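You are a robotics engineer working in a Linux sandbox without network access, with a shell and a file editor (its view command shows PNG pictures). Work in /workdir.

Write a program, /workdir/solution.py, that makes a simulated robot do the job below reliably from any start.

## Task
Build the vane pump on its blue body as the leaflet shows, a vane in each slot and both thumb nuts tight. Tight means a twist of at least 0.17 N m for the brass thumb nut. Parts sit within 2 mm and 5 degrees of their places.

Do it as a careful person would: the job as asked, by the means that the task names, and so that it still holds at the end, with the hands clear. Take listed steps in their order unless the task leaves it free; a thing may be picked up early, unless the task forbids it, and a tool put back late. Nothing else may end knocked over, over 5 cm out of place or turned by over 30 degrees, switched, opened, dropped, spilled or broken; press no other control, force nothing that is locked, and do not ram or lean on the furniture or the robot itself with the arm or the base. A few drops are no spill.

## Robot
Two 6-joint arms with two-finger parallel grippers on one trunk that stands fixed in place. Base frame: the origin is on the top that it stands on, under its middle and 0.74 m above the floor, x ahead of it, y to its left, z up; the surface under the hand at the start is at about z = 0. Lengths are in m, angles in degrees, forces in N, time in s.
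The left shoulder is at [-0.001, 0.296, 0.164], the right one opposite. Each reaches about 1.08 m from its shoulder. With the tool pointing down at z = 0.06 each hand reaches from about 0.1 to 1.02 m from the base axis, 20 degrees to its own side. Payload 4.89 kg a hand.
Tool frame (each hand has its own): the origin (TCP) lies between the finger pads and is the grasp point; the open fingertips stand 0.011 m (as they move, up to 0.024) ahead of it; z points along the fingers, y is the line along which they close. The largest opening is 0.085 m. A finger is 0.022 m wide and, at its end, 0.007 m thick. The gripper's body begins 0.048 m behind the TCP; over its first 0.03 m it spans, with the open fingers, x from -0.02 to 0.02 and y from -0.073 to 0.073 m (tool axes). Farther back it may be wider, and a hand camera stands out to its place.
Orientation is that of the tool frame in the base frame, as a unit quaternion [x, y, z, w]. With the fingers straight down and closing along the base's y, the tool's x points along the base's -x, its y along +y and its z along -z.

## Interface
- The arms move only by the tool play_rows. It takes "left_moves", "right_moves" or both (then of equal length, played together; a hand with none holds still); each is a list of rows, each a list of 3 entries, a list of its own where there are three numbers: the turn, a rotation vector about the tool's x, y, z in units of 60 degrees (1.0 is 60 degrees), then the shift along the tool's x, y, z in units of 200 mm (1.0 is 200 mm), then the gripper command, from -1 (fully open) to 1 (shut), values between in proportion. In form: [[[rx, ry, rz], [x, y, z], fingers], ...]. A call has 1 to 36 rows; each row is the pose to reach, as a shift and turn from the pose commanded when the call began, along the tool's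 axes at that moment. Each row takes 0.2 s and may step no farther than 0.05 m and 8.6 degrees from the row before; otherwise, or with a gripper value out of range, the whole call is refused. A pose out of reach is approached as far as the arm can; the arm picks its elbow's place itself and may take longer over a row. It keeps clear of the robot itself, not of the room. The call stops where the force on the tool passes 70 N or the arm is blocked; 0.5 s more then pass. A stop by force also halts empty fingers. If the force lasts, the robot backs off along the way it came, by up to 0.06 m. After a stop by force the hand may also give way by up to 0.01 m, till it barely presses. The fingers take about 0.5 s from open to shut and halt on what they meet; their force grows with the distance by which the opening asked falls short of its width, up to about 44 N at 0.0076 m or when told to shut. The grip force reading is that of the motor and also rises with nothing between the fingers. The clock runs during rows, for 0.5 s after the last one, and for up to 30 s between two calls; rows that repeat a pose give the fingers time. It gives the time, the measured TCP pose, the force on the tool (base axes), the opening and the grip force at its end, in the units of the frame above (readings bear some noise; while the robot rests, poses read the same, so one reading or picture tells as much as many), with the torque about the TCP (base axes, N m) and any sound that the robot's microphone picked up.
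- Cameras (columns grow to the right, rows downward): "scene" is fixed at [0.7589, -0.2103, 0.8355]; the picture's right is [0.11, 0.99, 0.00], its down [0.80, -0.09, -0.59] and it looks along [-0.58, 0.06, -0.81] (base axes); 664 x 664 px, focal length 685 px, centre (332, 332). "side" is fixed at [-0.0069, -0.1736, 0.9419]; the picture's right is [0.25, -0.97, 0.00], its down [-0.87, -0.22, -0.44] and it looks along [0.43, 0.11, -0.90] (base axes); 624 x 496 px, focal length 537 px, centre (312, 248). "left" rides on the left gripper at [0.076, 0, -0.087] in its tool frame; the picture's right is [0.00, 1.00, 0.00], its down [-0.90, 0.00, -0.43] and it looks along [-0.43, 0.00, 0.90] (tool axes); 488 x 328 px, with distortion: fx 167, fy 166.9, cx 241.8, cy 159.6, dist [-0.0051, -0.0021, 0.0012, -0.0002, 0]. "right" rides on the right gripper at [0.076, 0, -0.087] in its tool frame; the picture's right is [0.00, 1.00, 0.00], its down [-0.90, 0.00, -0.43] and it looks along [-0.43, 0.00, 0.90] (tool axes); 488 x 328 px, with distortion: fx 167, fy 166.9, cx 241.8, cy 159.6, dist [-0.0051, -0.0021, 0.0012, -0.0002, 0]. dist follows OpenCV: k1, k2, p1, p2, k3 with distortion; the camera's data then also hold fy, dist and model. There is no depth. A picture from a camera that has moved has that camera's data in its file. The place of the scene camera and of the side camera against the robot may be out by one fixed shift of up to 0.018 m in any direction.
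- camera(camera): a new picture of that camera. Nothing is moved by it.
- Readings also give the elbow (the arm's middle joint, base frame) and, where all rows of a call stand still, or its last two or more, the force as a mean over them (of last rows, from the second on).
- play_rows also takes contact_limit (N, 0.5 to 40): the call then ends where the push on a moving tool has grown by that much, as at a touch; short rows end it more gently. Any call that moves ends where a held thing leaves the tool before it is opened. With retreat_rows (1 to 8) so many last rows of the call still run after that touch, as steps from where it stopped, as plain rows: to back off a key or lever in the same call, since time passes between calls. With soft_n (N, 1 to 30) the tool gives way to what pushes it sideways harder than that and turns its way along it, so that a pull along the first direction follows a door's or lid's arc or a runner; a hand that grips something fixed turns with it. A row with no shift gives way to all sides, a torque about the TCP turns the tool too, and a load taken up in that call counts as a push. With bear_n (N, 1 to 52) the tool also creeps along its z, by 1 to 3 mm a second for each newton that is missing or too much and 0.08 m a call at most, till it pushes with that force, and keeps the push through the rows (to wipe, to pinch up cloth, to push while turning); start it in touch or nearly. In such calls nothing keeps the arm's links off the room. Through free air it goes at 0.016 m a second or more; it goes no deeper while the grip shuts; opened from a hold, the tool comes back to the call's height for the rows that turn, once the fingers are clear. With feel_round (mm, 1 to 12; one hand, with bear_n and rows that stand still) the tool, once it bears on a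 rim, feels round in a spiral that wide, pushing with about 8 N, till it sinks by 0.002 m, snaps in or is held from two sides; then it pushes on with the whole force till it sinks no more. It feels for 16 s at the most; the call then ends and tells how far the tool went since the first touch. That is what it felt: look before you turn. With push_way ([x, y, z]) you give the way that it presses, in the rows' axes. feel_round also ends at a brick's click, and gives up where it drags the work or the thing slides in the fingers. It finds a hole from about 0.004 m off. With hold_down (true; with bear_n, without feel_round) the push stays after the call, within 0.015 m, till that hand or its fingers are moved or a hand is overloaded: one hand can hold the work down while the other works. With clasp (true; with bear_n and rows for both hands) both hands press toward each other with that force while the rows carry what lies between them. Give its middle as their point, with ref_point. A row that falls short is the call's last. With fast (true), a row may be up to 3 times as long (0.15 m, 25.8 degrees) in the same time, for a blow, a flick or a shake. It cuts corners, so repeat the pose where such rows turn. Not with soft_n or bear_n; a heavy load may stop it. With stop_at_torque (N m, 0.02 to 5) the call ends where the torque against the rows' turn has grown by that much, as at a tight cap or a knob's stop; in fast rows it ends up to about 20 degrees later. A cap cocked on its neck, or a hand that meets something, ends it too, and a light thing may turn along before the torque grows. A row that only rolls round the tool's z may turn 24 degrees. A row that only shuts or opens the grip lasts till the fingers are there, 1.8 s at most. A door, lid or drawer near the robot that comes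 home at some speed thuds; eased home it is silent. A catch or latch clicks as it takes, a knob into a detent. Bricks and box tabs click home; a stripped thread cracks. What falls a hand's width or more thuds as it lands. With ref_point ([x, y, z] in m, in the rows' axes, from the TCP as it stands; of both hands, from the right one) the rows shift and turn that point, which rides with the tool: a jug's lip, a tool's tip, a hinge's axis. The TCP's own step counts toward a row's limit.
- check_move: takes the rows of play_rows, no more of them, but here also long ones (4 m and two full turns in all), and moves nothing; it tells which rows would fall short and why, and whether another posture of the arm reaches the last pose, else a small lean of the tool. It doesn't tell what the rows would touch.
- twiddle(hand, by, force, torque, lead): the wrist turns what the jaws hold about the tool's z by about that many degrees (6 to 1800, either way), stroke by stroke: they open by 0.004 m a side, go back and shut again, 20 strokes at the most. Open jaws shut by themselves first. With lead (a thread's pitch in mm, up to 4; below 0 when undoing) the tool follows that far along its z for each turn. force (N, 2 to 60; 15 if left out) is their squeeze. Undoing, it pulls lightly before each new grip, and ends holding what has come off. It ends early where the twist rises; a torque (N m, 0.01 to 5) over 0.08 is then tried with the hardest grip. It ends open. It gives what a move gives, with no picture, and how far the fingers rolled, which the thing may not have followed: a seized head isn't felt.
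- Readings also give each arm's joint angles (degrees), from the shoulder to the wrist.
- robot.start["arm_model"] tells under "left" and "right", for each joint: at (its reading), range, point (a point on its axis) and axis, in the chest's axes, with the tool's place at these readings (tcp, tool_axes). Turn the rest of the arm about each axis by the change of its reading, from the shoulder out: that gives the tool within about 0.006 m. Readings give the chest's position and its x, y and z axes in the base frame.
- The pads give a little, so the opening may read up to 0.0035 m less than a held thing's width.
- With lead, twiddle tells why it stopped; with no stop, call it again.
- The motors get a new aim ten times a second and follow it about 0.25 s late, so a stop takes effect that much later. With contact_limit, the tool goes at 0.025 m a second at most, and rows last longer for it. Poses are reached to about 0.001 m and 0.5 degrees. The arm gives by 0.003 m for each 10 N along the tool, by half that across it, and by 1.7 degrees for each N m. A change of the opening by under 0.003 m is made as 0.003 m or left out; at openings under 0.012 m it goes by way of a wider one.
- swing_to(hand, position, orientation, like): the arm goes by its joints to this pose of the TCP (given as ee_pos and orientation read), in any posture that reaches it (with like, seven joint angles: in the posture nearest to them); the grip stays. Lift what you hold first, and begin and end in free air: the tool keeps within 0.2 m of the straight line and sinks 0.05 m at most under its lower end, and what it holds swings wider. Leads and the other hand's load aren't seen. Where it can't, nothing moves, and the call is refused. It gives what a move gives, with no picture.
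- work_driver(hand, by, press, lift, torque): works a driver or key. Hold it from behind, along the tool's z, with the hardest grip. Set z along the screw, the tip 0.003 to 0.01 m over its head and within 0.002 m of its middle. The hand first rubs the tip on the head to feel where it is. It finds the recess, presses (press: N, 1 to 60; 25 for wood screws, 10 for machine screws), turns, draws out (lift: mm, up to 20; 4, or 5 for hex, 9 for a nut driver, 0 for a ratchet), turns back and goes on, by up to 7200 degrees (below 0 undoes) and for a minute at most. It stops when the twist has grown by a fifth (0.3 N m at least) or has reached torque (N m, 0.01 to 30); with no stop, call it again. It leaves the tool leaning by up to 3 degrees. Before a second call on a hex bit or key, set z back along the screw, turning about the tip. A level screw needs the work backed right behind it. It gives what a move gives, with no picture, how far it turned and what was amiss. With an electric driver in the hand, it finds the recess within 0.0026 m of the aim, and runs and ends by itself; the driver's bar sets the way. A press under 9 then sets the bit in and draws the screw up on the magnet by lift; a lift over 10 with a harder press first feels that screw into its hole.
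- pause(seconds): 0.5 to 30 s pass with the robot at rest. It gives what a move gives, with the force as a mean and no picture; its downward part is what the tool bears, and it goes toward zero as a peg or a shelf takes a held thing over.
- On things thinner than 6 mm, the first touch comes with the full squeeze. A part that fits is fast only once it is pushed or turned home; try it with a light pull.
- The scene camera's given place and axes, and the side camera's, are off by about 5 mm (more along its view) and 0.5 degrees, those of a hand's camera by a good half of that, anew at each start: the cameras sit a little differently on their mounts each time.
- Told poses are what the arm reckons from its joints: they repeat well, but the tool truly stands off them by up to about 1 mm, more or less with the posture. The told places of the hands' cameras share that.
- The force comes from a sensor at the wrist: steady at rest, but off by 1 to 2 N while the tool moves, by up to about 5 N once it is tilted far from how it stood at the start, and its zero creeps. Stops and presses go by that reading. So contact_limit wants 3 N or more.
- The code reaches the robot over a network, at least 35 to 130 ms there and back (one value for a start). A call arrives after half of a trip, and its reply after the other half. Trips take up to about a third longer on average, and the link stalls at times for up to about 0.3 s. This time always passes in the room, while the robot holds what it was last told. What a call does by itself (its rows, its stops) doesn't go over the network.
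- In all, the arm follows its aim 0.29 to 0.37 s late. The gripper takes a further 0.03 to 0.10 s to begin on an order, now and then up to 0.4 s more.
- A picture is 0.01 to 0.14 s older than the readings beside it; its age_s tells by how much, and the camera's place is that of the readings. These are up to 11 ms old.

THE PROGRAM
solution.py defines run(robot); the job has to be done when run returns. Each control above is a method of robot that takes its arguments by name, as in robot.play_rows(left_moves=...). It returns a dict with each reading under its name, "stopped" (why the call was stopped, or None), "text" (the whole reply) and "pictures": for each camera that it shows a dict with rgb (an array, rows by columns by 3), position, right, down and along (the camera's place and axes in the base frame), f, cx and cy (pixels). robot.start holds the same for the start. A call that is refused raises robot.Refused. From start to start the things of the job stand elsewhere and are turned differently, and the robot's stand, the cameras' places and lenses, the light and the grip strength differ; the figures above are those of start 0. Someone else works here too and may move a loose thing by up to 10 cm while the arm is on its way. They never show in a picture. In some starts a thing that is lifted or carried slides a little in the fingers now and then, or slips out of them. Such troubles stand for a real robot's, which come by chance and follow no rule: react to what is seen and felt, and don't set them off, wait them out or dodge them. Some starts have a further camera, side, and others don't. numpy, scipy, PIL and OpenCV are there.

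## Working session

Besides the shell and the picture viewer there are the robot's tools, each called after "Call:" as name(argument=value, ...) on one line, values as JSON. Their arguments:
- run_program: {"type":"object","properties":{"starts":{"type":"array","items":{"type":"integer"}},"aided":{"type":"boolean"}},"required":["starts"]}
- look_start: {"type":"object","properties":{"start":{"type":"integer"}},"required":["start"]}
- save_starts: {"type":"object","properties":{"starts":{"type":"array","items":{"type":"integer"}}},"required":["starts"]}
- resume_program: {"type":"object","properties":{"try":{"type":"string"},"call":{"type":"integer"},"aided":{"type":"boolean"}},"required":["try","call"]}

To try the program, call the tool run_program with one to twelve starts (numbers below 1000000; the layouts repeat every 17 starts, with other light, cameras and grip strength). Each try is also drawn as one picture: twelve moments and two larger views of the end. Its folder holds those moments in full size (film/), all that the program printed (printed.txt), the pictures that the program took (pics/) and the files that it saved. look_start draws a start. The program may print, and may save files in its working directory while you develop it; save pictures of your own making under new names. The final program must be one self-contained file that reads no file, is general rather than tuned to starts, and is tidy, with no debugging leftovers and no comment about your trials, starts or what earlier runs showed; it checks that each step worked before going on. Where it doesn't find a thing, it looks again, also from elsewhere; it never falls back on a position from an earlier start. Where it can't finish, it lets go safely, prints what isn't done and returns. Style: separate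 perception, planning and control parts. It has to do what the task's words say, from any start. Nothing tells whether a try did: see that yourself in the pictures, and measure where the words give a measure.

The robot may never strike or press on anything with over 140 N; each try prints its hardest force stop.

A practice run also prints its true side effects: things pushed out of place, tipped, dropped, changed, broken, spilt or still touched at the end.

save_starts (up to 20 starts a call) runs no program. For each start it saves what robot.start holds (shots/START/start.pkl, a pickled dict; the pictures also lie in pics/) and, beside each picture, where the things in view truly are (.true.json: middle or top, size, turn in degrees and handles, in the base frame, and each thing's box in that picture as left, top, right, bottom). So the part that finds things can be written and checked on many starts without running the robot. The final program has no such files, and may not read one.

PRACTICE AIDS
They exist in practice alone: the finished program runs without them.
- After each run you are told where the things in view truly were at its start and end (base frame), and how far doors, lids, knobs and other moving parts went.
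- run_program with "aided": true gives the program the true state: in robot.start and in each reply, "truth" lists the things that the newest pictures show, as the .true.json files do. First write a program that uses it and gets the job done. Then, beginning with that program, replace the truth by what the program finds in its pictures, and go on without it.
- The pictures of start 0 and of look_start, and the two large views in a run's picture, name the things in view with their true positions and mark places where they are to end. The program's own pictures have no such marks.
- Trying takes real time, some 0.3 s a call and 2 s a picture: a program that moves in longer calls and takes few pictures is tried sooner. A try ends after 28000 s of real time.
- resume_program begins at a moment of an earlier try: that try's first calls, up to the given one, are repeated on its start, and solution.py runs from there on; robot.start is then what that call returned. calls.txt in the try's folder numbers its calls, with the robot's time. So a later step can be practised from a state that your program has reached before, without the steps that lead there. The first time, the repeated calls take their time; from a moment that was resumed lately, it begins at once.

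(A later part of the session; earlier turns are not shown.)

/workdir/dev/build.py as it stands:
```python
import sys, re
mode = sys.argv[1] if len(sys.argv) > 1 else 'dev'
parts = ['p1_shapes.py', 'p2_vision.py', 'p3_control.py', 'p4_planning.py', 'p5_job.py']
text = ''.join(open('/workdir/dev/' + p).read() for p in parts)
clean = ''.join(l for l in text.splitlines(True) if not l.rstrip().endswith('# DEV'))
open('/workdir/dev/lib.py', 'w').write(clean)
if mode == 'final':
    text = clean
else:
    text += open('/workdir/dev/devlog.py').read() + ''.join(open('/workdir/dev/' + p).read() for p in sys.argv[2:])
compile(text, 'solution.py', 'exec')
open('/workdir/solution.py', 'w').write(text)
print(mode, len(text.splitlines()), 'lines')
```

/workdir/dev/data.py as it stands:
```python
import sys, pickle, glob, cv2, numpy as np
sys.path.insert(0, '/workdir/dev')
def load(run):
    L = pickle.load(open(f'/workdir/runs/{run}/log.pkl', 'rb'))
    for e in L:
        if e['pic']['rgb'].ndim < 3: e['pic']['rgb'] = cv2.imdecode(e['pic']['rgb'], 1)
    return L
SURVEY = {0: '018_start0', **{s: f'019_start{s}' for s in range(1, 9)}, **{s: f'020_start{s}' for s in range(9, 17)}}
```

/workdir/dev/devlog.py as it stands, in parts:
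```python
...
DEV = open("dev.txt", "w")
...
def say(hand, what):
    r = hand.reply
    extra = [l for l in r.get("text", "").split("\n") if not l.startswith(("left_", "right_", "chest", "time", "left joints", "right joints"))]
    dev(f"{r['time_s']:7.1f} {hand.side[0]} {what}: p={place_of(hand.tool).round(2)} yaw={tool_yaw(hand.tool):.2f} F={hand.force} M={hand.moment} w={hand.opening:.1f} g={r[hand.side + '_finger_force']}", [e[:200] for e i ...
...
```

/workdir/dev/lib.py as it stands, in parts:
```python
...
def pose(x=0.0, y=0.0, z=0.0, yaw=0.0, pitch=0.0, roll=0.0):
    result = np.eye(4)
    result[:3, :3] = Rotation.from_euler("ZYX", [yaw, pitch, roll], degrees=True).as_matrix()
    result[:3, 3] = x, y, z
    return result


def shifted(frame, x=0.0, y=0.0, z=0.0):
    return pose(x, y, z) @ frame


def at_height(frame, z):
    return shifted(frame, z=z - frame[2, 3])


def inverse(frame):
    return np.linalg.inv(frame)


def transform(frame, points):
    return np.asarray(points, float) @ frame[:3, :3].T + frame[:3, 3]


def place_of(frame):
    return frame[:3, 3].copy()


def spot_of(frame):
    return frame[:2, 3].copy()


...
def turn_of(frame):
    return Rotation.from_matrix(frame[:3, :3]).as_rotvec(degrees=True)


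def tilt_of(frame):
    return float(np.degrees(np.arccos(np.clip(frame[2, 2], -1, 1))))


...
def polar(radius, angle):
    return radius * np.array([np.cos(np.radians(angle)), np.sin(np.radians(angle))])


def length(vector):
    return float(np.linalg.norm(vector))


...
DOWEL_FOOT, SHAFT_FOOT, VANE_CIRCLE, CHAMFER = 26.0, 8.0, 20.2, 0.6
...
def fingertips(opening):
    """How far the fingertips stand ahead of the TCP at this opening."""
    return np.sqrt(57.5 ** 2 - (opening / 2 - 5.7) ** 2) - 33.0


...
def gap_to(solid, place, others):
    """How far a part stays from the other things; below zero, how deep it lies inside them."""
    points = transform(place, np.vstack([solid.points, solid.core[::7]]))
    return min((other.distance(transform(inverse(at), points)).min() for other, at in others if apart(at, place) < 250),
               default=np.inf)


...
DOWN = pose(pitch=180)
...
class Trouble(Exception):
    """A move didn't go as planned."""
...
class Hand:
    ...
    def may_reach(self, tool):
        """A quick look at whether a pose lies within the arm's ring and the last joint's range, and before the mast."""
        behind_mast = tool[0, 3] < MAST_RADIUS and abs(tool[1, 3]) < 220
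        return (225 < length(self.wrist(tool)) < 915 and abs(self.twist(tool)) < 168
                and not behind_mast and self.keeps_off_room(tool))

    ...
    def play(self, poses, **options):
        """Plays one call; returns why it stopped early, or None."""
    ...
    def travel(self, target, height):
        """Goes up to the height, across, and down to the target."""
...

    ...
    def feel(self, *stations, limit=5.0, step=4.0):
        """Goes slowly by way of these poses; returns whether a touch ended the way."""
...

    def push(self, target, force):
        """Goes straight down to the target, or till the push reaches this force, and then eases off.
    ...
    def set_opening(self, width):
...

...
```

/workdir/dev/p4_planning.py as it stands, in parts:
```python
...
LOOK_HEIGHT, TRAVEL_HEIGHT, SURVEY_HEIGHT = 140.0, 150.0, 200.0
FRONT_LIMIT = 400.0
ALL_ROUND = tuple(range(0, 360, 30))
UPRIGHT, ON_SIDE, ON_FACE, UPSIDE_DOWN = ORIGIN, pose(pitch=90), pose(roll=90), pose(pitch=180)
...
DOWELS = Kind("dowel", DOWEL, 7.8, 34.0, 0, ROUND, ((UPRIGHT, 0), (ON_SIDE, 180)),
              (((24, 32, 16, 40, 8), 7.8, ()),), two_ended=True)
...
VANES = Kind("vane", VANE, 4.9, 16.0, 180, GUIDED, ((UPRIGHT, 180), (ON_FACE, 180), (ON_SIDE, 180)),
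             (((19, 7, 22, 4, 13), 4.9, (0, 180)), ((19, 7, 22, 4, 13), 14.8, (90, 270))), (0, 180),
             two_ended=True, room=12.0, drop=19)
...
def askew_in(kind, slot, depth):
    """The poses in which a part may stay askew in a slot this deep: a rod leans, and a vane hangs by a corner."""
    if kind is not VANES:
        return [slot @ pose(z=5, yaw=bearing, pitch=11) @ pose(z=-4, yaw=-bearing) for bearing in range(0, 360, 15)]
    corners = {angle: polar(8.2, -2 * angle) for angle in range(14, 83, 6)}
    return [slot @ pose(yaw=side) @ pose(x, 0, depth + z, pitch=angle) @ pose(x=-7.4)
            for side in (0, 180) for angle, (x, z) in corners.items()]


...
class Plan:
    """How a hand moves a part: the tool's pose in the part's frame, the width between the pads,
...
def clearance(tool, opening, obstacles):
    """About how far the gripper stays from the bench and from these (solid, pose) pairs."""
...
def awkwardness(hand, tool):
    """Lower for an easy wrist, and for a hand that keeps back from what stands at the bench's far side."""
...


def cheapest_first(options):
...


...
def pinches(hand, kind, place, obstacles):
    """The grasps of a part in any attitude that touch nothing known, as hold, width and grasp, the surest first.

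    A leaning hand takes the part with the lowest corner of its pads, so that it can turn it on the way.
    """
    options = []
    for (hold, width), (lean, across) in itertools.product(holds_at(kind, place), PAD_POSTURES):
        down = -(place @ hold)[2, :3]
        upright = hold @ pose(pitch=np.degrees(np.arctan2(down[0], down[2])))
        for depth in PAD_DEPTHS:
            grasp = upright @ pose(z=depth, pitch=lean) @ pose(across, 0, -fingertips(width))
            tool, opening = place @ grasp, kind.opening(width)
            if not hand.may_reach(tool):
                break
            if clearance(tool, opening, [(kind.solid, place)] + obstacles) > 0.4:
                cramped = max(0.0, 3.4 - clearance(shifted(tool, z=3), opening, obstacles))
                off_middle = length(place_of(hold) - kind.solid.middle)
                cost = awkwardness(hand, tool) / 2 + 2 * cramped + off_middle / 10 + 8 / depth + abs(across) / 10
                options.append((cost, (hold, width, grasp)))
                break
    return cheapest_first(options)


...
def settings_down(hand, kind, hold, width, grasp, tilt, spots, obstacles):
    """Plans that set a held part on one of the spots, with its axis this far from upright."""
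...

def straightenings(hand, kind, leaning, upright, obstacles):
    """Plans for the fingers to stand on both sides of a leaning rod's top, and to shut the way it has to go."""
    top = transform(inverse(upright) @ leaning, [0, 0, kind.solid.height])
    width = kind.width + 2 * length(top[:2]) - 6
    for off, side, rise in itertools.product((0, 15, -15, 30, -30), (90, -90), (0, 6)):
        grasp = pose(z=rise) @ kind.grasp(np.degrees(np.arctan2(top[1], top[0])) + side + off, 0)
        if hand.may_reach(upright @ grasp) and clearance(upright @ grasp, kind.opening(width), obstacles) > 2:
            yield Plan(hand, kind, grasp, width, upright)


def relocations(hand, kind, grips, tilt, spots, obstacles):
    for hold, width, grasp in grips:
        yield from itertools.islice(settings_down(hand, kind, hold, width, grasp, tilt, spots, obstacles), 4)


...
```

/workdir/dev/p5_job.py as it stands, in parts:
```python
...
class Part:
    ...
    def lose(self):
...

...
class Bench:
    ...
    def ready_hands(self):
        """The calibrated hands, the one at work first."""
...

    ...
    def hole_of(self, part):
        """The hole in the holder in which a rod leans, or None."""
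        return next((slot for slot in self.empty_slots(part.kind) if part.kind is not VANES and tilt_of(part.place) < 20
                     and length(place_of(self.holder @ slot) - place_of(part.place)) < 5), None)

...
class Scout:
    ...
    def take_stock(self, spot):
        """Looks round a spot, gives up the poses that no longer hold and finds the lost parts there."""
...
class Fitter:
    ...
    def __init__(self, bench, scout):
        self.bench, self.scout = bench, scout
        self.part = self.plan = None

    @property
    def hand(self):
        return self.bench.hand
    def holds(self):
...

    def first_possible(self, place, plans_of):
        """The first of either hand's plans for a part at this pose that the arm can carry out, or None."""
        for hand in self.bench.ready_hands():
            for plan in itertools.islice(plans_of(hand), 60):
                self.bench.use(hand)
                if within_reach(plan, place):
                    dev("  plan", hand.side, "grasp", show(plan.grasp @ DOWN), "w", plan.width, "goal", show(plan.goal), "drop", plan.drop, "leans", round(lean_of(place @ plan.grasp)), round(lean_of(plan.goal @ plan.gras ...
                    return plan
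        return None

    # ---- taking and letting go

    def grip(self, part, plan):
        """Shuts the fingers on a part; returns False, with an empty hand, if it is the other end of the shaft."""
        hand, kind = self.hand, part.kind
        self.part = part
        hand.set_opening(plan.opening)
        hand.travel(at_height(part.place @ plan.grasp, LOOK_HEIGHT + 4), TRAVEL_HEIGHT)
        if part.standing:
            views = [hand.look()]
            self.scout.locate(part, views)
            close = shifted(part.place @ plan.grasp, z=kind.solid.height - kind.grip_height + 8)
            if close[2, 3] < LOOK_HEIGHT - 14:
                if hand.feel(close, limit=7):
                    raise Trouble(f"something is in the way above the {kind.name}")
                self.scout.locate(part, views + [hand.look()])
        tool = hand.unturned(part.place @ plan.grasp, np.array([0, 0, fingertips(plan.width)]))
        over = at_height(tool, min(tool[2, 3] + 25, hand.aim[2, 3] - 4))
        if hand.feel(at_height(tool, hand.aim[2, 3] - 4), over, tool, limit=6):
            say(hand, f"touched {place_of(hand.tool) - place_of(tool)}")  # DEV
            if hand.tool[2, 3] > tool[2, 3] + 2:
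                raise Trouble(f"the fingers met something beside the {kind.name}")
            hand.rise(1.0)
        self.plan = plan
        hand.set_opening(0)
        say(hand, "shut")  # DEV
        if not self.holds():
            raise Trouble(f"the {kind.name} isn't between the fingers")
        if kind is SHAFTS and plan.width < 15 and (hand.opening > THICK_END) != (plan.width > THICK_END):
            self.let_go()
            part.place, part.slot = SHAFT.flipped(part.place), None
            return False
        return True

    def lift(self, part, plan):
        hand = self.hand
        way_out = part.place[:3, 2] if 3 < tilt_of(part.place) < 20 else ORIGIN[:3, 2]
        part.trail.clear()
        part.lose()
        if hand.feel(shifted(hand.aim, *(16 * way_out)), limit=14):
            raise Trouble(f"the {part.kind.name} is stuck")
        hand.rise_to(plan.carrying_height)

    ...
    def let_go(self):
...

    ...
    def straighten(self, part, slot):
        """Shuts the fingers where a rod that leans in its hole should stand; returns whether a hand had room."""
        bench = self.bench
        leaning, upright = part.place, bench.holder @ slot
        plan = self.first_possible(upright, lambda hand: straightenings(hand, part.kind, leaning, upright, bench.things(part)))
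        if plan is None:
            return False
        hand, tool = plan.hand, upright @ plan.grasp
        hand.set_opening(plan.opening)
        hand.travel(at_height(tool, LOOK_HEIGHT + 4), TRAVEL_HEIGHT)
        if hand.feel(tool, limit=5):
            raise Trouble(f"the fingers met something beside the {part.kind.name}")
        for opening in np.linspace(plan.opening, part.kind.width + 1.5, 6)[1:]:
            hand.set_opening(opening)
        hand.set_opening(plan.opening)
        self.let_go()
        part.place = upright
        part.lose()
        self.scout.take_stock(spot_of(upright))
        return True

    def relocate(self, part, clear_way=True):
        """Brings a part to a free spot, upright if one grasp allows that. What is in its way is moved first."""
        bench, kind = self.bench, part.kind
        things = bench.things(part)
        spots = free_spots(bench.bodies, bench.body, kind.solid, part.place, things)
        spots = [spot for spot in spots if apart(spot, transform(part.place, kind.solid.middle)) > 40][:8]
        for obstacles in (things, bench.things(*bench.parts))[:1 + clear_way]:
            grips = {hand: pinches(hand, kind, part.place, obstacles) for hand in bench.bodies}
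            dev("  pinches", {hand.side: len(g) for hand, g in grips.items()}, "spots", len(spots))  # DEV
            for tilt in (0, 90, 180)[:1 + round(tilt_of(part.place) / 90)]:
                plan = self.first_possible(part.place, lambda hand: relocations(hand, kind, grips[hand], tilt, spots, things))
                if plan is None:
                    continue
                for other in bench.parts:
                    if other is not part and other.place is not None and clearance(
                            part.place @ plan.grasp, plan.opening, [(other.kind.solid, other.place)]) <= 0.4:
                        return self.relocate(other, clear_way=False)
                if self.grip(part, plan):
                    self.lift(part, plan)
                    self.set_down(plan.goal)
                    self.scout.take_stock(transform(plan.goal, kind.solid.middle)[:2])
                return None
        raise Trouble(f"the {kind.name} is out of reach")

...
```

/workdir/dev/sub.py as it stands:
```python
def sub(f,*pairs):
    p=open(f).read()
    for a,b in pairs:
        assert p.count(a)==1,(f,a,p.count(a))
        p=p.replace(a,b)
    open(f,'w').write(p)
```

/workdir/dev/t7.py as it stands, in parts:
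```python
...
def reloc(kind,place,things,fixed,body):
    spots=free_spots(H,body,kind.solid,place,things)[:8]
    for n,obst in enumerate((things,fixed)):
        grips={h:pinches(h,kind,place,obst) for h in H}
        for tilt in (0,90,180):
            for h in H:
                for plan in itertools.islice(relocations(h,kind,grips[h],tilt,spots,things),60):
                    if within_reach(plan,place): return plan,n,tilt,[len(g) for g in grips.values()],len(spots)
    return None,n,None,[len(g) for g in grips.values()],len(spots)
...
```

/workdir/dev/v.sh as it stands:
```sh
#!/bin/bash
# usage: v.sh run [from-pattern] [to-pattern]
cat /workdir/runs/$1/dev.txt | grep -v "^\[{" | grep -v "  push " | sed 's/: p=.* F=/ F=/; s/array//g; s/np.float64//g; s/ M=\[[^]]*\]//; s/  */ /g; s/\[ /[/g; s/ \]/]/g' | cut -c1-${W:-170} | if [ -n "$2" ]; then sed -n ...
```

```bash
cd /workdir/dev && python pin.py vane 033_ | cut -c1-260; grep -n "passed its\|force" /workdir/runs/033_start33/dev.txt | grep -i "219\|70 N\|overload" | cut -c1-600 | head
```

```text
3_start33 left [ 0. 21.35 -6.74] [ -90. 35. -180.] w 14.8 goalz 26. leans 55 35 | shut z=38.19 Fz=0.3 w=14.5; set down dz=0.24 
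3_start33 left [ 0. 22.33 13. ] [180. 0. 90.] w 26 goalz 2.45 leans 0 0 | shut z=27.25 Fz=0.5 w=0.0; 't between the fingers STOP  T [([434, 25, 3], 90)]
3_start33 left [ 0.03 22.33 13. ] [ -0.07 0. -90. ] w 26 goalz 2.45 leans 0 0 | shut z=27.44 Fz=7.4 w=0.0; 't between the fingers  T [([439, 38, 3], 90)]
3_start33 left [ 2.2 22.23 13. ] [ -5.66 0. -90. ] w 26 goalz 2.45 leans 1 6 | shut z=25.06 Fz=1.3 w=25.5; ipped from the fingers  T [([464, 43, 3], 90)]
3_start33 left [ 0. 22.33 13. ] [ 0. 0. -90.] w 26 goalz 2.45 leans 0 0 | shut z=27.59 Fz=7.2 w=0.0; 't between the fingers  T [([468, 45, 3], 90)]
3_start33 left [ 0. 22.33 13. ] [180. 0. 90.] w 26 goalz 2.45 leans 0 0 | shut z=27.73 Fz=1.5 w=0.0; 't between the fingers STOP  T [([477, 61, 3], 90)]
3_start33 left [ 0. 22.33 13. ] [ -0.01 0. -90. ] w 26 goalz 2.45 leans 0 0 | shut z=27.41 Fz=2.9 w=0.0; 't between the fingers STOP  T [([485, 76, 3], 90)]
3_start33 left [ 0. 22.33 13. ] [180. 0. 90.] w 26 goalz 2.45 leans 0 0 | touched z=33.83 Fz=0.2 w=38.5; ething beside the vane  T [([485, 76, 3], 90)]
3_start33 left [ 0. 22.33 13. ] [180. 0. 90.] w 26 goalz 2.45 leans 0 0 | touched z=29.89 Fz=-0.2 w=38.5; ething beside the vane  T [([485, 76, 3], 90)]
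3_start33 left [-0. 22.33 13. ] [ 0. 0. -90.] w 26 goalz 2.45 leans 0 0 | touched z=28.52 Fz=1. w=38.5; ething beside the vane  T [([485, 76, 3], 90)]
3_start33 left [-0. 22.33 13. ] [ 0. 0. -90.] w 26 goalz 2.45 leans 0 0 | touched z=28.71 Fz=1.7 w=38.5; ething beside the vane  T [([485, 76, 3], 90)]
3_start33 left [ 0. 8.84 38.04] [-90. -2.95 0. ] w 14.8 goalz 0. leans 1 3 | shut z=38.38 Fz=1.8 w=0.0; 't between the fingers  T [([485, 76, 3], 90)]
3_start33 left [-0. -8. 38.47] [-90. 0. 0.] w 14.8 goalz 0. leans 0 0 | ane isn't at its place  T [([485, 76, 3], 90)]
3_start33 right [ 0. 23.05 30.74] [90. 35. 0.] w 14.8 goalz 0. leans 35 35 | ane isn't at its place  T [([485, 76, 3], 90)]
3_start33 left [ -0. -13.74 40.05] [-90. 55. 0.] w 14.8 goalz 0. leans 55 55 | ane isn't at its place  T [([485, 76, 3], 90)]
3_start33 left [ -0. -23.05 30.74] [-90. 35. 0.] w 14.8 goalz 0. leans 35 35 | ane isn't at its place  T [([485, 76, 3], 90)]
3_start33 left [ 0. 8.96 44.42] [-90. -2.43 0. ] w 14.8 goalz 0. leans 0 2 | ane isn't at its place 
3_start34 left [ 0. 24.37 28.29] [90. 52.06 0. ] w 14.8 goalz 0. leans 35 52 | shut z=43.9 Fz=3.2 w=0.0; 't between the fingers  T [([290, -232, 17], 90)]
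3_start34 right [ 0. 21.33 35.78] [-90. -34.9 0. ] w 14.8 goalz 0. leans 55 35 | shut z=37.96 Fz=-1.9 w=14.4; set down dz=0.12 
3_start38 right [ 0. 20.5 33.98] [-90. -31.6 0. ] w 14.8 goalz 0. leans 55 32 | shut z=25.1 Fz=0.4 w=14.8; ipped from the fingers  T [([467, 205, 7], 90)]
3_start38 right [-19.02 -0.62 13. ] [-88.13 0. 90. ] w 26 goalz 7.4 leans 3 2 | shut z=27.19 Fz=0.4 w=26.0; set down dz=0.01 
3_start38 right [-16.03 -0. 13. ] [-90. 0. 90.] w 26 goalz 7.4 leans 0 0 | shut z=24.37 Fz=2.5 w=25.6; set down dz=-0.24 
3_start38 right [-21.3 0. 26.99] [180. 55. 0.] w 4.9 goalz 0. leans 35 55 | shut z=29.07 Fz=1.3 w=4.7; ipped from the fingers  T [([187, 99, 7], 90)]
3_start38 left [-18.01 0. 32.68] [ 0. -35. 0.] w 4.9 goalz 0. leans 55 35 | shut z=25.52 Fz=1.2 w=4.7; ipped from the fingers  T [([202, 127, 3], 90)]
3_start38 left [ 0. 21.34 32.75] [-90. -34.98 0. ] w 14.8 goalz 0. leans 55 35 | shut z=23.7 Fz=0.7 w=14.4; set down dz=-0.28 
3_start46 right [-2.46 22.2 13. ] [ 6.33 0. -90. ] w 26 goalz 2.45 leans 2 6 | shut z=38.52 Fz=3.4 w=25.6; set down dz=-0.21 
3_start46 right [ 0. 21.35 32.74] [-90. -35. 0.] w 14.8 goalz 0. leans 55 35 | shut z=23.85 Fz=-0.3 w=14.4; set down dz=0.06 
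579: 1986.1 l shut: p=[420.9    2.91  27.25] yaw=-10.33 F=[0.1 0.8 0.5] M=[-0.15  0.03 -0.02] w=0.0 g=29.3 ['stops so far: 1, the hardest at 219 N', 'stopped in row 1 (left hand): the force on the tool passed its limit at 219 N (the readings are from after the stop); the commanded pose is now the measured one']
580: 1986.1 l TROUBLE the vane isn't between the fingers: p=[420.9    2.91  27.25] yaw=-10.33 F=[0.1 0.8 0.5] M=[-0.15  0.03 -0.02] w=0.0 g=29.3 ['stops so far: 1, the hardest at 219 N', 'stopped in row 1 (left hand): the force on the tool passed its limit at 219 N (the readings are from after the stop); the commanded pose is now the measured one']
708: 2679.5 l shut: p=[468.81  45.15  27.73] yaw=-24.71 F=[0.3 0.8 1.5] M=[-0.17  0.06 -0.06] w=0.0 g=30.1 ['stops so far: 2, the hardest at 219 N', 'stopped in row 1 (left hand): the force on the tool passed its limit at 70 N (the readings are from after the stop); the commanded pose is now the measured one']
709: 2679.5 l TROUBLE the vane isn't between the fingers: p=[468.81  45.15  27.73] yaw=-24.71 F=[0.3 0.8 1.5] M=[-0.17  0.06 -0.06] w=0.0 g=30.1 ['stops so far: 2, the hardest at 219 N', 'stopped in row 1 (left hand): the force on the tool passed its limit at 70 N (the readings are from after the stop); the commanded pose is now the measured one']
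725: 2745.5 l shut: p=[477.35  60.48  27.41] yaw=-25.29 F=[-0.5  1.   2.9] M=[-0.14  0.07 -0.03] w=0.0 g=32.4 ['stops so far: 3, the hardest at 219 N', 'stopped in row 1 (left hand): the force on the tool passed its limit at 70 N (the readings are from after the stop); the commanded pose is now the measured one']
726: 2745.5 l TROUBLE the vane isn't between the fingers: p=[477.35  60.48  27.41] yaw=-25.29 F=[-0.5  1.   2.9] M=[-0.14  0.07 -0.03] w=0.0 g=32.4 ['stops so far: 3, the hardest at 219 N', 'stopped in row 1 (left hand): the force on the tool passed its limit at 70 N (the readings are from after the stop); the commanded pose is now the measured one']
741: 2809.7 l touched [0.50221215 0.35953439 9.04443717]: p=[485.05  76.04  33.83] yaw=-25.88 F=[0.5 0.7 0.2] M=[-0.14  0.08 -0.04] w=38.5 g=0.0 ['stops so far: 3, the hardest at 219 N', "stopped in row 32 (left hand): the force on the tool changed by as much as was asked; the commanded pose now lies on the row's line, as far along as the tool got"]
742: 2809.7 l TROUBLE the fingers met something beside the vane: p=[485.05  76.04  33.83] yaw=-25.88 F=[0.5 0.7 0.2] M=[-0.14  0.08 -0.04] w=38.5 g=0.0 ['stops so far: 3, the hardest at 219 N', "stopped in row 32 (left hand): the force on the tool changed by as much as was asked; the commanded pose now lies on the row's line, as far along as the tool got"]
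783: 2959.5 l touched [-0.60574841 -0.07520057  5.10699786]: p=[484.37  75.63  29.89] yaw=-25.88 F=[ 0.5  0.8 -0.2] M=[-0.17  0.1  -0.06] w=38.5 g=0.1 ['stops so far: 3, the hardest at 219 N', "stopped in row 33 (left hand): the force on the tool changed by as much as was asked; the commanded pose now lies on the row's line, as far along as the tool got"]
784: 2959.5 l TROUBLE the fingers met something beside the vane: p=[484.37  75.63  29.89] yaw=-25.88 F=[ 0.5  0.8 -0.2] M=[-0.17  0.1  -0.06] w=38.5 g=0.1 ['stops so far: 3, the hardest at 219 N', "stopped in row 33 (left hand): the force on the tool changed by as much as was asked; the commanded pose now lies on the row's line, as far along as the tool got"]
```

```bash
cd /workdir/dev && sed -n 560,582p /workdir/runs/033_start33/dev.txt | cut -c1-330; cat mont.py | head -40; ls /workdir/runs/033_start33 /workdir/runs/033_start33/film | head -50
```

```text
 1905.5 l shut: p=[ 401.25 -105.94   40.69] yaw=-90.65 F=[-0.2  0.2  0.8] M=[-0.09  0.01 -0.01] w=5.3 g=37.3 
  in hand 194 T d=[-0.1  0.2  0.3] yaw=-0 tilt=1
 1909.1 l TROUBLE the part slipped from the fingers: p=[ 401.22 -106.24  156.86] yaw=-90.49 F=[-0.1  0.6  0.2] M=[-0.12  0.01 -0.03] w=0.0 g=31.6 ['heard: thud', 'stopped in row 5 (left hand): the held thing left the tool; the commanded pose is now the measured one']
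== vane 6 recover
 1911.9 l opened: p=[ 401.22 -106.24  156.66] yaw=-90.65 F=[-0.2  0.5  0.1] M=[-0.11  0.   -0.03] w=16.8 g=0.0 
  stock [ 401. -106.] [195, 196, 197]
   check thumb nut [ 401. -198.] 0.81 183
   slot vane [223. -79.] 0.06 81
   slot vane [ 203. -122.] 0.05 46
   slot vane [ 185. -167.] 0.03 42
   slot vane [188. -64.] 0.07 81
   slot vane [ 168. -108.] 0.05 60
   slot vane [ 153. -152.] 0.04 42
   last vane [ 400. -106.] 0.01 111
   fits vane [195, 196, 197] [([420, 5, 2], 90, 0.74, 156), ([420, 5, 2], 90, 0.74, 158), ([516, -78, 13], 0, np.float64(0.09), 136), ([516, -78, 7], 90, np.float64(0.05), 148)] T [([420, 5, 3], 90)]
   fits vane [198, 199, 200] [([420, 5, 2], 90, 0.86, 168), ([420, 5, 2], 90, 0.86, 168), ([420, 5, 2], 90, 0.86, 168), ([420, 5, 3], 91, 0.82, 168)] T [([420, 5, 3], 90)]
   =>  [417.88  -7.73   2.45] [170.17  -0.    90.  ] 0.86 T d=[-0.1 -0.1  0.5] yaw=-0 tilt=90
  pinches {'left': 39, 'right': 39} spots 8
  plan left grasp [ 0.   22.33 13.  ] [180.   0.  90.] w 26 goal [ 400.   -117.91    2.45] [-180.    0.   90.] drop 0.0 leans 0 0
 1986.1 l shut: p=[420.9    2.91  27.25] yaw=-10.33 F=[0.1 0.8 0.5] M=[-0.15  0.03 -0.02] w=0.0 g=29.3 ['stops so far: 1, the hardest at 219 N', 'stopped in row 1 (left hand): the force on the tool passed its limit at 219 N (the readings are from after the stop); the commanded pose is now the measured one']
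 1986.1 l TROUBLE the vane isn't between the fingers: p=[420.9    2.91  27.25] yaw=-10.33 F=[0.1 0.8 0.5] M=[-0.15  0.03 -0.02] w=0.0 g=29.3 ['stops so far: 1, the hardest at 219 N', 'stopped in row 1 (left hand): the force on the tool passed its limit at 219 N (the readings are from after the stop); the commanded pose is now th
== vane 6 recover
 1987.4 l opened: p=[420.8    3.01  27.45] yaw=-10.33 F=[0.3 0.7 0.4] M=[-0.15  0.06 -0.04] w=38.0 g=0.1 ['stops so far: 1, the hardest at 219 N']
import sys
from PIL import Image, ImageDraw
def mont(files, out, cols=2, scale=2, crop=None, rot=0):
    ims=[]
    for f in files:
        im=Image.open(f).convert('RGB')
        if crop: im=im.crop(crop)
        if rot: im=im.rotate(rot)
        im=im.resize((int(im.width*scale),int(im.height*scale)),Image.BICUBIC)
        ImageDraw.Draw(im).text((3,3),f.split('/')[-1],fill=(255,0,0))
        ims.append(im)
    w=max(i.width for i in ims);h=max(i.height for i in ims)
    W=Image.new('RGB',(w*cols,h*((len(ims)+cols-1)//cols)))
    for j,im in enumerate(ims): W.paste(im,((j%cols)*w,(j//cols)*h))
    W.save(out)
if __name__=='__main__':
    import argparse
    a=argparse.ArgumentParser(); a.add_argument('files',nargs='+'); a.add_argument('-o',default='/tmp/a.png'); a.add_argument('-c',type=int,default=2); a.add_argument('-s',type=float,default=2); a.add_argument('--crop'); a.add_argument('-r',type=int,default=0)
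    a=a.parse_args()
    mont(a.files,a.o,a.c,a.s,tuple(map(int,a.crop.split(','))) if a.crop else None,a.r)
/workdir/runs/033_start33:
calls.txt
dev.txt
film
film.png
log.pkl
pics
printed.txt
solution.py

/workdir/runs/033_start33/film:
00_0s.png
01_148s.png
02_362s.png
03_884s.png
04_1348s.png
05_2053s.png
06_3116s.png
07_3850s.png
08_4767s.png
09_5865s.png
10_7211s.png
11_8701s.png
```

```bash
cd /workdir/dev && python -c "
from data import *
L=load('033_start33')
import numpy as np
ims=[cv2.cvtColor(L[i]['pic']['rgb'],cv2.COLOR_RGB2BGR) for i in (195,198,199,200)]
im=np.vstack([np.hstack(ims[:2]),np.hstack(ims[2:])])
cv2.imwrite('/tmp/a.png',cv2.resize(im,None,fx=1.4,fy=1.4,interpolation=cv2.INTER_CUBIC))
"; grep -n "1986\|1984\|1983\|1985\|1982" /workdir/runs/033_start33/calls.txt | cut -c1-300 | head
```

```text
1145:1145 1985.0 s play_rows
1146:1146 1986.1 s play_rows
1982:1982 4152.8 s camera
1983:1983 4152.9 s check_move
1984:1984 4157.8 s play_rows
1985:1985 4158.9 s play_rows
1986:1986 4158.9 s camera
```

View /tmp/a.png

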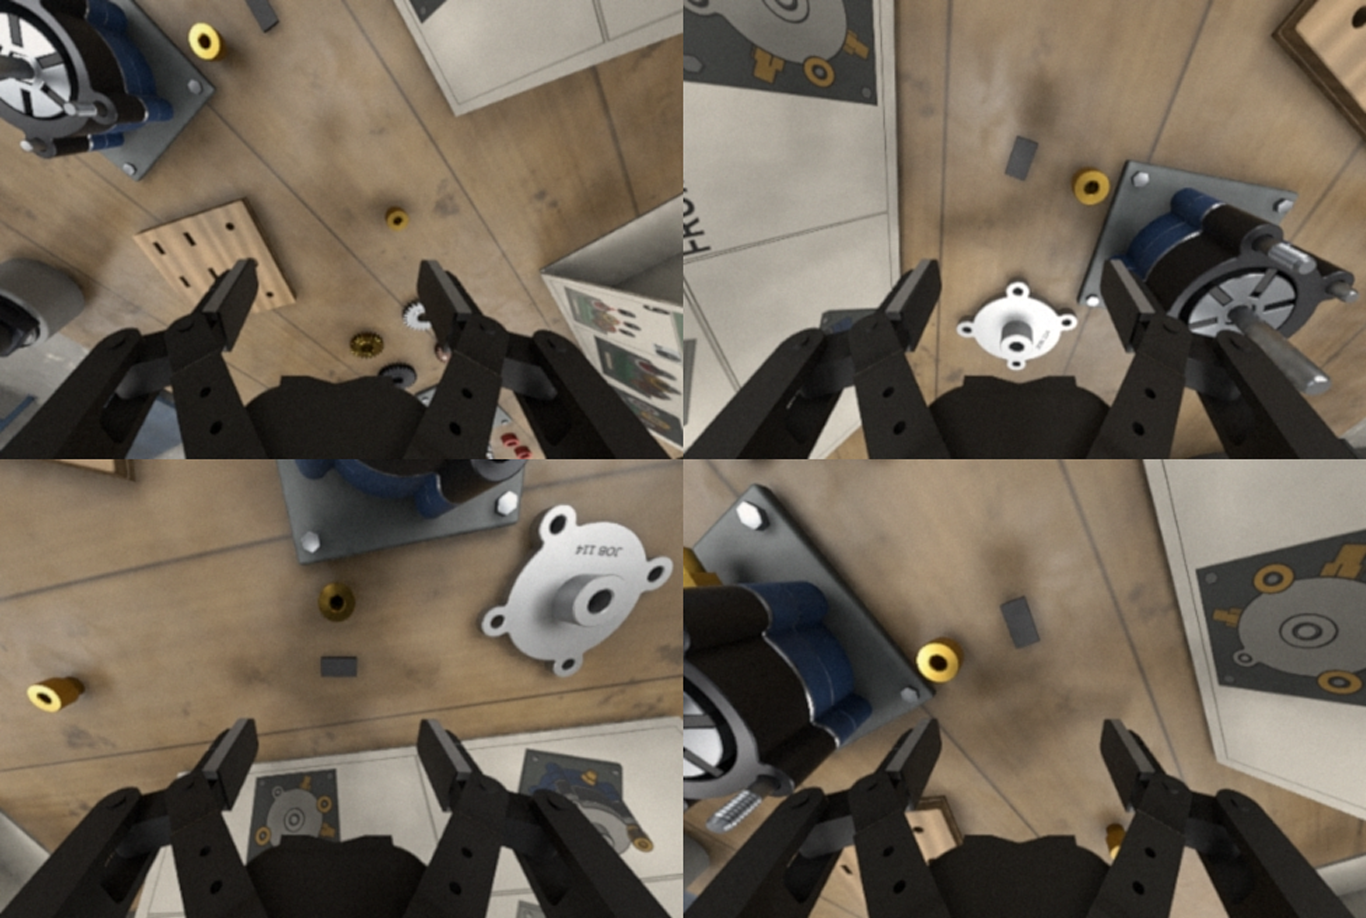

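```bash
cd /workdir/dev && cp -r /workdir/dev /tmp/dev_backup_ctx9 && cat > /tmp/ed1.py <<'EOF'
from sub import sub
sub('p4_planning.py',
('''    if kind is not VANES:
        return [slot @ pose(z=5, yaw=bearing, pitch=11) @ pose(z=-4, yaw=-bearing) for bearing in range(0, 360, 15)]
    corners = {angle: polar(8.2, -2 * angle) for angle in range(14, 83, 6)}
    return [slot @ pose(yaw=side) @ pose(x, 0, depth + z, pitch=angle) @ pose(x=-7.4)
            for side in (0, 180) for angle, (x, z) in corners.items()]
''', '''    if kind is VANES:
        corners = {angle: polar(8.2, -2 * angle) for angle in range(14, 83, 6)}
        return [slot @ pose(yaw=side) @ pose(x, 0, depth + z, pitch=angle) @ pose(x=-7.4)
                for side in (0, 180) for angle, (x, z) in corners.items()]
    poses, radius = [], kind.solid.prisms[0].radius - 1.5 + CHAMFER * (kind is DOWELS)
    for tilt in np.arange(11, 30, 240 / kind.solid.height):
        cosine, sine = polar(1.0, tilt)
        sunk = min((2 * radius * (1 - cosine) + HOLE_PLAY) / sine, depth / cosine)
        leaning = pose(radius + HOLE_PLAY / 2, 0, depth, pitch=tilt) @ pose(-radius, 0, -sunk)
        poses += [slot @ pose(yaw=bearing) @ leaning @ pose(yaw=-bearing)
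                  for bearing in np.linspace(0, 360, round(1.5 * kind.solid.height * sine), endpoint=False)]
    return poses
'''),
('''FRONT_LIMIT = 400.0
''','''FRONT_LIMIT, HOLE_PLAY, DRAG_LENGTH = 400.0, 1.6, 24.0
'''),
('''                cost = awkwardness(hand, tool) / 2 + 2 * cramped + off_middle / 10 + 8 / depth + abs(across) / 10
''','''                cost = (awkwardness(hand, tool) / 2 + 2 * cramped + off_middle / 10 + 8 / depth + abs(across) / 10
                        + 3 * (width == kind.solid.height))
'''),
('''def straightenings(hand, kind, leaning, upright, obstacles):
    """Plans for the fingers to stand on both sides of a leaning rod's top, and to shut the way it has to go."""
    top = transform(inverse(upright) @ leaning, [0, 0, kind.solid.height])
    width = kind.width + 2 * length(top[:2]) - 6
    for off, side, rise in itertools.product((0, 15, -15, 30, -30), (90, -90), (0, 6)):
        grasp = pose(z=rise) @ kind.grasp(np.degrees(np.arctan2(top[1], top[0])) + side + off, 0)
        if hand.may_reach(upright @ grasp) and clearance(upright @ grasp, kind.opening(width), obstacles) > 2:
            yield Plan(hand, kind, grasp, width, upright)


def relocations(hand, kind, grips, tilt, spots, obstacles):
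    for hold, width, grasp in grips:
        yield from itertools.islice(settings_down(hand, kind, hold, width, grasp, tilt, spots, obstacles), 4)
''','''def relocations(hand, kind, place, grips, tilt, spots, obstacles):
    """Plans for these grips. A part that is held far from its middle sags, so that it can't be stood up that way."""
    for hold, width, grasp in grips:
        if tilt or tilt_of(place) < 45 or length(place_of(hold) - kind.solid.middle) < 20:
            yield from itertools.islice(settings_down(hand, kind, hold, width, grasp, tilt, spots, obstacles), 4)


def straightenings(hand, kind, under_top, upright, obstacles):
    """Plans for the open fingers to come down round a leaning rod's top and to push it over its hole."""
    way = place_of(inverse(upright) @ under_top)
    for off, side, rise in itertools.product((0, 15, -15, 30, -30), (90, -90), (0, 6)):
        grasp = pose(z=rise) @ kind.grasp(np.degrees(np.arctan2(way[1], way[0])) + side + off, 0)
        plan = Plan(hand, kind, grasp, kind.width + 8, upright)
        if all(hand.may_reach(at @ grasp) and clearance(at @ grasp, plan.opening, obstacles) > 2
               for at in (under_top, upright)):
            yield plan


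def drags(hand, kind, place, obstacles):
    """Plans that draw a part toward the open with the shut fingertips on its top, for when no grip has room."""
    def gap(share, bearing):
        return gap_to(kind.solid, shifted(place, *polar(share * DRAG_LENGTH, bearing)), obstacles)

    middle, top = transform(place, kind.solid.middle), transform(place, kind.solid.points)[:, 2].max()
    bearings = cheapest_first((-gap(1, bearing) - gap(2, bearing) / 4, bearing) for bearing in range(0, 360, 15)
                              if min(gap(0.3, bearing), gap(0.6, bearing), gap(1, bearing)) > gap(0, 0) - 1)
    for bearing, ahead, lean, yaw in itertools.product(bearings[:5], (0, 5), (0, 15, 30), (0, 180, 90, 270, 45, 135, 225, 315)):
        tip = pose(*(middle[:2] + polar(ahead, bearing)), top, bearing + yaw, lean)
        grasp = inverse(place) @ tip @ pose(z=fingertips(0)) @ DOWN
        goal = shifted(place, *polar(DRAG_LENGTH, bearing))
        if all(hand.may_reach(at @ grasp) and clearance(shifted(at, z=1 + lean / 5) @ grasp, 0, obstacles) > 0.5
               for at in (place, goal)):
            yield Plan(hand, kind, grasp, 0.0, goal)
'''),
)
sub('p5_job.py',
('''part.kind is not VANES and tilt_of(part.place) < 20
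                     and length(place_of(self.holder @ slot) - place_of(part.place)) < 5), None)''',
 '''part.kind is not VANES and tilt_of(part.place) < 35
                     and length(place_of(self.holder @ slot) - place_of(part.place)) < 9), None)'''),
('''        self.part = self.plan = None

''','''        self.part = self.plan = None
        self.misses = []

'''),
('''    def first_possible(self, place, plans_of):
        """The first of either hand's plans for a part at this pose that the arm can carry out, or None."""
        for hand in self.bench.ready_hands():
            for plan in itertools.islice(plans_of(hand), 60):
''','''    def has_failed(self, hand, tool):
        """Whether the hand has twice come away empty from about this pose."""
        return sum(other is hand and length(place_of(tool) - place_of(missed)) < 10
                   and length(turn_of(tool @ inverse(missed))) < 25 for other, missed in self.misses) >= 2

    def first_possible(self, place, plans_of):
        """The first of either hand's plans for a part at this pose that the arm can carry out, or None."""
        for hand in self.bench.ready_hands():
            plans = (plan for plan in plans_of(hand) if not self.has_failed(hand, place @ plan.grasp))
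            for plan in itertools.islice(plans, 60):
'''),
('''        self.part = part
        hand.set_opening(plan.opening)
''','''        self.part = part
        self.misses.append((hand, part.place @ plan.grasp))
        hand.set_opening(plan.opening)
'''),
('''        if hand.feel(at_height(tool, hand.aim[2, 3] - 4), over, tool, limit=6):
            say(hand, f"touched {place_of(hand.tool) - place_of(tool)}")  # DEV
            if hand.tool[2, 3] > tool[2, 3] + 2:
                raise Trouble(f"the fingers met something beside the {kind.name}")
            hand.rise(1.0)
        self.plan = plan
        hand.set_opening(0)
        say(hand, "shut")  # DEV
        if not self.holds():
            raise Trouble(f"the {kind.name} isn't between the fingers")
''','''        if hand.feel(at_height(tool, hand.aim[2, 3] - 4), over, tool, limit=6):
            say(hand, f"touched {place_of(hand.tool) - place_of(tool)}")  # DEV
            if hand.tool[2, 3] > tool[2, 3] + 2:
                raise Trouble(f"the fingers met something beside the {kind.name}")
            hand.rise(1.0)
        self.plan = plan
        hand.set_opening(0) if part.standing else self.pinch(part, plan, tool)
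        say(hand, "shut")  # DEV
        if not self.holds():
            raise Trouble(f"the {kind.name} isn't between the fingers")
        self.misses.pop()
'''),
('''    def lift(self, part, plan):
''','''    def pinch(self, part, plan, tool):
        """Shuts on a fallen part. The fingertips could ride over a low one, so they are first set down beside it
        and then shut no farther than the hold needs."""
        hand = self.hand
        hand.set_opening(plan.width + 4)
        if clearance(shifted(tool, z=-2), plan.width, self.bench.things(part)) < 0:
            hand.push(shifted(tool, z=-3.5), 2.5)
            say(hand, f"down {place_of(hand.tool) - place_of(tool)}")  # DEV
            plan.grasp = inverse(part.place) @ hand.tool
        hand.set_opening(max(plan.width - 6.5, 0))

    def lift(self, part, plan):
'''),
('''3 < tilt_of(part.place) < 20 else''','''3 < tilt_of(part.place) < 35 else'''),
('''        """Shuts the fingers where a rod that leans in its hole should stand; returns whether a hand had room."""
        bench = self.bench
        leaning, upright = part.place, bench.holder @ slot
        plan = self.first_possible(upright, lambda hand: straightenings(hand, part.kind, leaning, upright, bench.things(part)))
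        if plan is None:
            return False
        hand, tool = plan.hand, upright @ plan.grasp
        hand.set_opening(plan.opening)
        hand.travel(at_height(tool, LOOK_HEIGHT + 4), TRAVEL_HEIGHT)
        if hand.feel(tool, limit=5):
            raise Trouble(f"the fingers met something beside the {part.kind.name}")
        for opening in np.linspace(plan.opening, part.kind.width + 1.5, 6)[1:]:
            hand.set_opening(opening)
        hand.set_opening(plan.opening)
''','''        """Pushes a rod that leans in its hole upright; returns whether a hand had room for that."""
        bench, kind = self.bench, part.kind
        upright = bench.holder @ slot
        under_top = shifted(upright, *(transform(part.place, [0, 0, kind.solid.height - 6])[:2] - spot_of(upright)))
        plan = self.first_possible(under_top, lambda hand: straightenings(hand, kind, under_top, upright, bench.things(part)))
        if plan is None:
            return False
        hand, tool = plan.hand, under_top @ plan.grasp
        self.misses.append((hand, tool))
        hand.set_opening(plan.opening)
        hand.travel(at_height(tool, LOOK_HEIGHT + 4), TRAVEL_HEIGHT)
        if hand.feel(tool, limit=5) or hand.feel(upright @ plan.grasp, limit=6, step=2):
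            raise Trouble(f"the fingers met something beside the {kind.name}")
        for opening in np.linspace(plan.opening, kind.width + 1.5, 6)[1:]:
            hand.set_opening(opening)
        hand.set_opening(plan.opening)
'''),
('''    def relocate(self, part, clear_way=True):
''','''    def drag(self, part):
        """Draws a part a little way out of a corner in which it can't be gripped."""
        kind, things = part.kind, self.bench.things(part)
        plan = self.first_possible(part.place, lambda hand: drags(hand, kind, part.place, things))
        if plan is None:
            raise Trouble(f"the {kind.name} is out of reach")
        hand, tool = plan.hand, part.place @ plan.grasp
        self.misses.append((hand, tool))
        hand.set_opening(0)
        hand.travel(at_height(tool, LOOK_HEIGHT + 4), TRAVEL_HEIGHT)
        if hand.feel(shifted(tool, z=9), limit=5):
            raise Trouble(f"the fingers met something above the {kind.name}")
        hand.push(shifted(tool, z=-5), 2.5)
        say(hand, f"on top {place_of(hand.tool) - place_of(tool)}")  # DEV
        pressing = shifted(hand.aim, z=-1.5)
        hand.play([pressing] * 3)
        hand.feel(at_height(plan.goal @ plan.grasp, pressing[2, 3]), limit=12, step=2)
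        say(hand, "dragged")  # DEV
        self.let_go()
        part.lose()
        self.scout.take_stock(transform(plan.goal, kind.solid.middle)[:2])

    def relocate(self, part, clear_way=True):
'''),
('''                plan = self.first_possible(part.place, lambda hand: relocations(hand, kind, grips[hand], tilt, spots, things))
''','''                plan = self.first_possible(part.place, lambda hand: relocations(
                    hand, kind, part.place, grips[hand], tilt, spots, things))
'''),
('''                return None
        raise Trouble(f"the {kind.name} is out of reach")
''','''                return None
        return self.drag(part)
'''),
)
sub('t7.py',('relocations(h,kind,grips[h]','relocations(h,kind,place,grips[h]'))
EOF
python /tmp/ed1.py && python build.py && cat t24.py && W=230 ./v.sh 033_start35 "== shaft" | head -40
```

```text
Traceback (most recent call last):
  File "/tmp/ed1.py", line 1, in <module>
    from sub import sub
ModuleNotFoundError: No module named 'sub'
```

```bash
cd /workdir/dev && sed -i 's/    poses, radius = \[\], kind.solid.prisms\[0\].radius - 1.5 + CHAMFER \* (kind is DOWELS)/    poses, radius = [], kind.solid.points[kind.solid.points[:, 2] < depth, 0].max()/' /tmp/ed1.py && PYTHONPATH=. python /tmp/ed1.py && python build.py && cat t24.py && W=230 ./v.sh 033_start35 "== shaft" | head -40
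```

```text
dev 2199 lines
from t17 import *
CASES=[('032_start23',96,VANES,0),('032_start23',103,VANES,1),('032_start23',106,VANES,1),('031_start10',28,DOWELS,0),('031_start10',31,DOWELS,0),('031_start5',43,SHAFTS,0),('031_start5',46,SHAFTS,0),('032_start29',43,SHAFTS,0),('032_start29',46,SHAFTS,0),('032_start23',28,DOWELS,0),('032_start23',31,DOWELS,0),('030_start5',28,DOWELS,0),('031_start7',90,VANES,0),('032_start17',129,VANES,0)]
for run,first,kind,onpump in CASES[int(sys.argv[1])::2]:
    L=load(run); views=[mk(e) for e in L[first:first+3]]
    others=scene(run,first,L); body=others[0][1]; holder=others[1][1]
    T=[t for i in range(3) for t in L[first+i]['truth'] if t['name']==N[kind.name]]
    slots=[holder@s for s in HOLDER_SLOTS[kind]]
    if onpump:
        slots=[body@STEPS[5].seat@pose(x=o) for o in (0,3)]
        others=[(s,p) for s,p in others if apart(p,body)>70]+[(BODY,body)]+[(s.kind.solid,body@s.seat) for s in STEPS[:5]]
    t=max(T,key=lambda t:t['tilt']+(kind is DOWELS)*min(20,min(apart(np.array(t['centre'])*1000,s) for s in slots))-1000*(min(apart(np.array(t['centre'])*1000,s) for s in slots)>30))
    c=np.array(t['centre'])*1000
    others=[(s,p) for s,p in others if s is not kind.solid or apart(p,c)>10]
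    g=[p for s in slots if apart(s,c)<35 for p in askew_in(kind,s,26 if onpump else 9)]
    t0=time.time()
    fits=resting_fits(kind.solid,kind.attitudes,views,[(c[:2],35,z) for z in ((40,66) if onpump else (0,14))],others,guesses=g)
    print(run[4:],first,kind.name,int(views[0].eye[2]),'T',t['tilt'],[((transform(f.pose,kind.solid.middle)-c).round(1).tolist(),round(tilt_of(kind.righted(f.pose))),round(f.score,2)) for f in fits[:4]],f'{time.time()-t0:.0f}s',flush=True)
== shaft 
 plan right grasp [0. 0. 100.5] [120. -0. 0.] w 12.0 goal [289.09 -45.73 8.] [-89.97 0. 0.] drop 0 leans 0 0
 located 65 [311.6 -205.87 0.] [-95.91 0. 0.] 0.74 422 T d=[1.6 1. 0.] yaw=-0 tilt=0
 716.6 r shut F=[-0.6 -0.6 0.6] w=12.0 g=39.7 
 in hand 66 T d=[1.7 0.3 -0.2] yaw=-0 tilt=0
DROPPED shaft 62
 723.8 r TROUBLE injected drop F=[-0.6 -0.9 -0.2] w=0.0 g=32.1 
== shaft recover
 726.5 r opened F=[-0.7 -1. -0.4] w=28.0 g=0.1 
 stock [354. -209.] [67, 68, 69]
 holder [311.38 -205.81 0.] [-96.02 0. 0.] 0.72
 check vane [308. -157.] 0.7 89
 check vane [303. -205.] 0.66 85
 check vane [298. -253.] 0.7 90
 check vane [271. -153.] 0.73 99
 check vane [266. -201.] 0.75 93
 check vane [261. -249.] 0.72 67
 slot shaft [351. -210.] 0.03 131
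 last shaft [352. -210.] 0.03 131
 fits shaft [67, 68, 69] [([328, -215, 62], 180, 0.29, 117), ([508, -124, 8], 90, (-0.04), 205), ([329, -214, 62], 0, 0.26, 147), ([511, -187, 8], 90, (-0.05), 231)] T [([335, -213, 54], 23)]
 fits shaft [70, 71, 72] [([312, -184, 62], 180, 0.15, 188), ([313, -181, 62], 0, 0.14, 215), ([312, -185, 63], 179, 0.14, 195), ([323, -211, 62], 180, 0.12, 148)] T [([335, -213, 54], 23)]
 stock [354. -209.] [73, 74, 75]
 holder [311.39 -205.9 0.] [-96.05 0. 0.] 0.73
 check vane [308. -157.] 0.73 89
 check vane [303. -205.] 0.65 85
 check vane [298. -253.] 0.74 89
 check vane [271. -153.] 0.75 99
 check vane [266. -201.] 0.8 89
 check vane [261. -249.] 0.74 66
 slot shaft [352. -210.] 0.04 129
 last shaft [352. -210.] 0.04 129
 fits shaft [73, 74, 75] [([511, -219, 8], 90, (0.03), 225), ([508, -112, 8], 90, (-0.01), 197), ([328, -214, 62], 180, 0.28, 119), ([328, -214, 60], 178, 0.24, 94)] T [([335, -213, 54], 23)]
 stock [290. -346.] [76, 77, 78]
 holder [311.2 -205.4 0.] [-96.02 0. 0.] 0.7
 check vane [298. -252.] 0.71 90
 check vane [260. -248.] 0.74 94
 check thumb nut [243. -323.] 0.8 200
 slot shaft [349. -213.] 0.04 204
 last shaft [349. -213.] 0.04 204
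 fits shaft [76, 77, 78] [([312, -233, 60], 174, 0.25, 226), ([312, -228, 62], 180, 0.22, 234), ([312, -230, 62], 0, 0.22, 246), ([313, -232, 61], 4, 0.19, 259)] T [([335, -213, 54], 23)]
```

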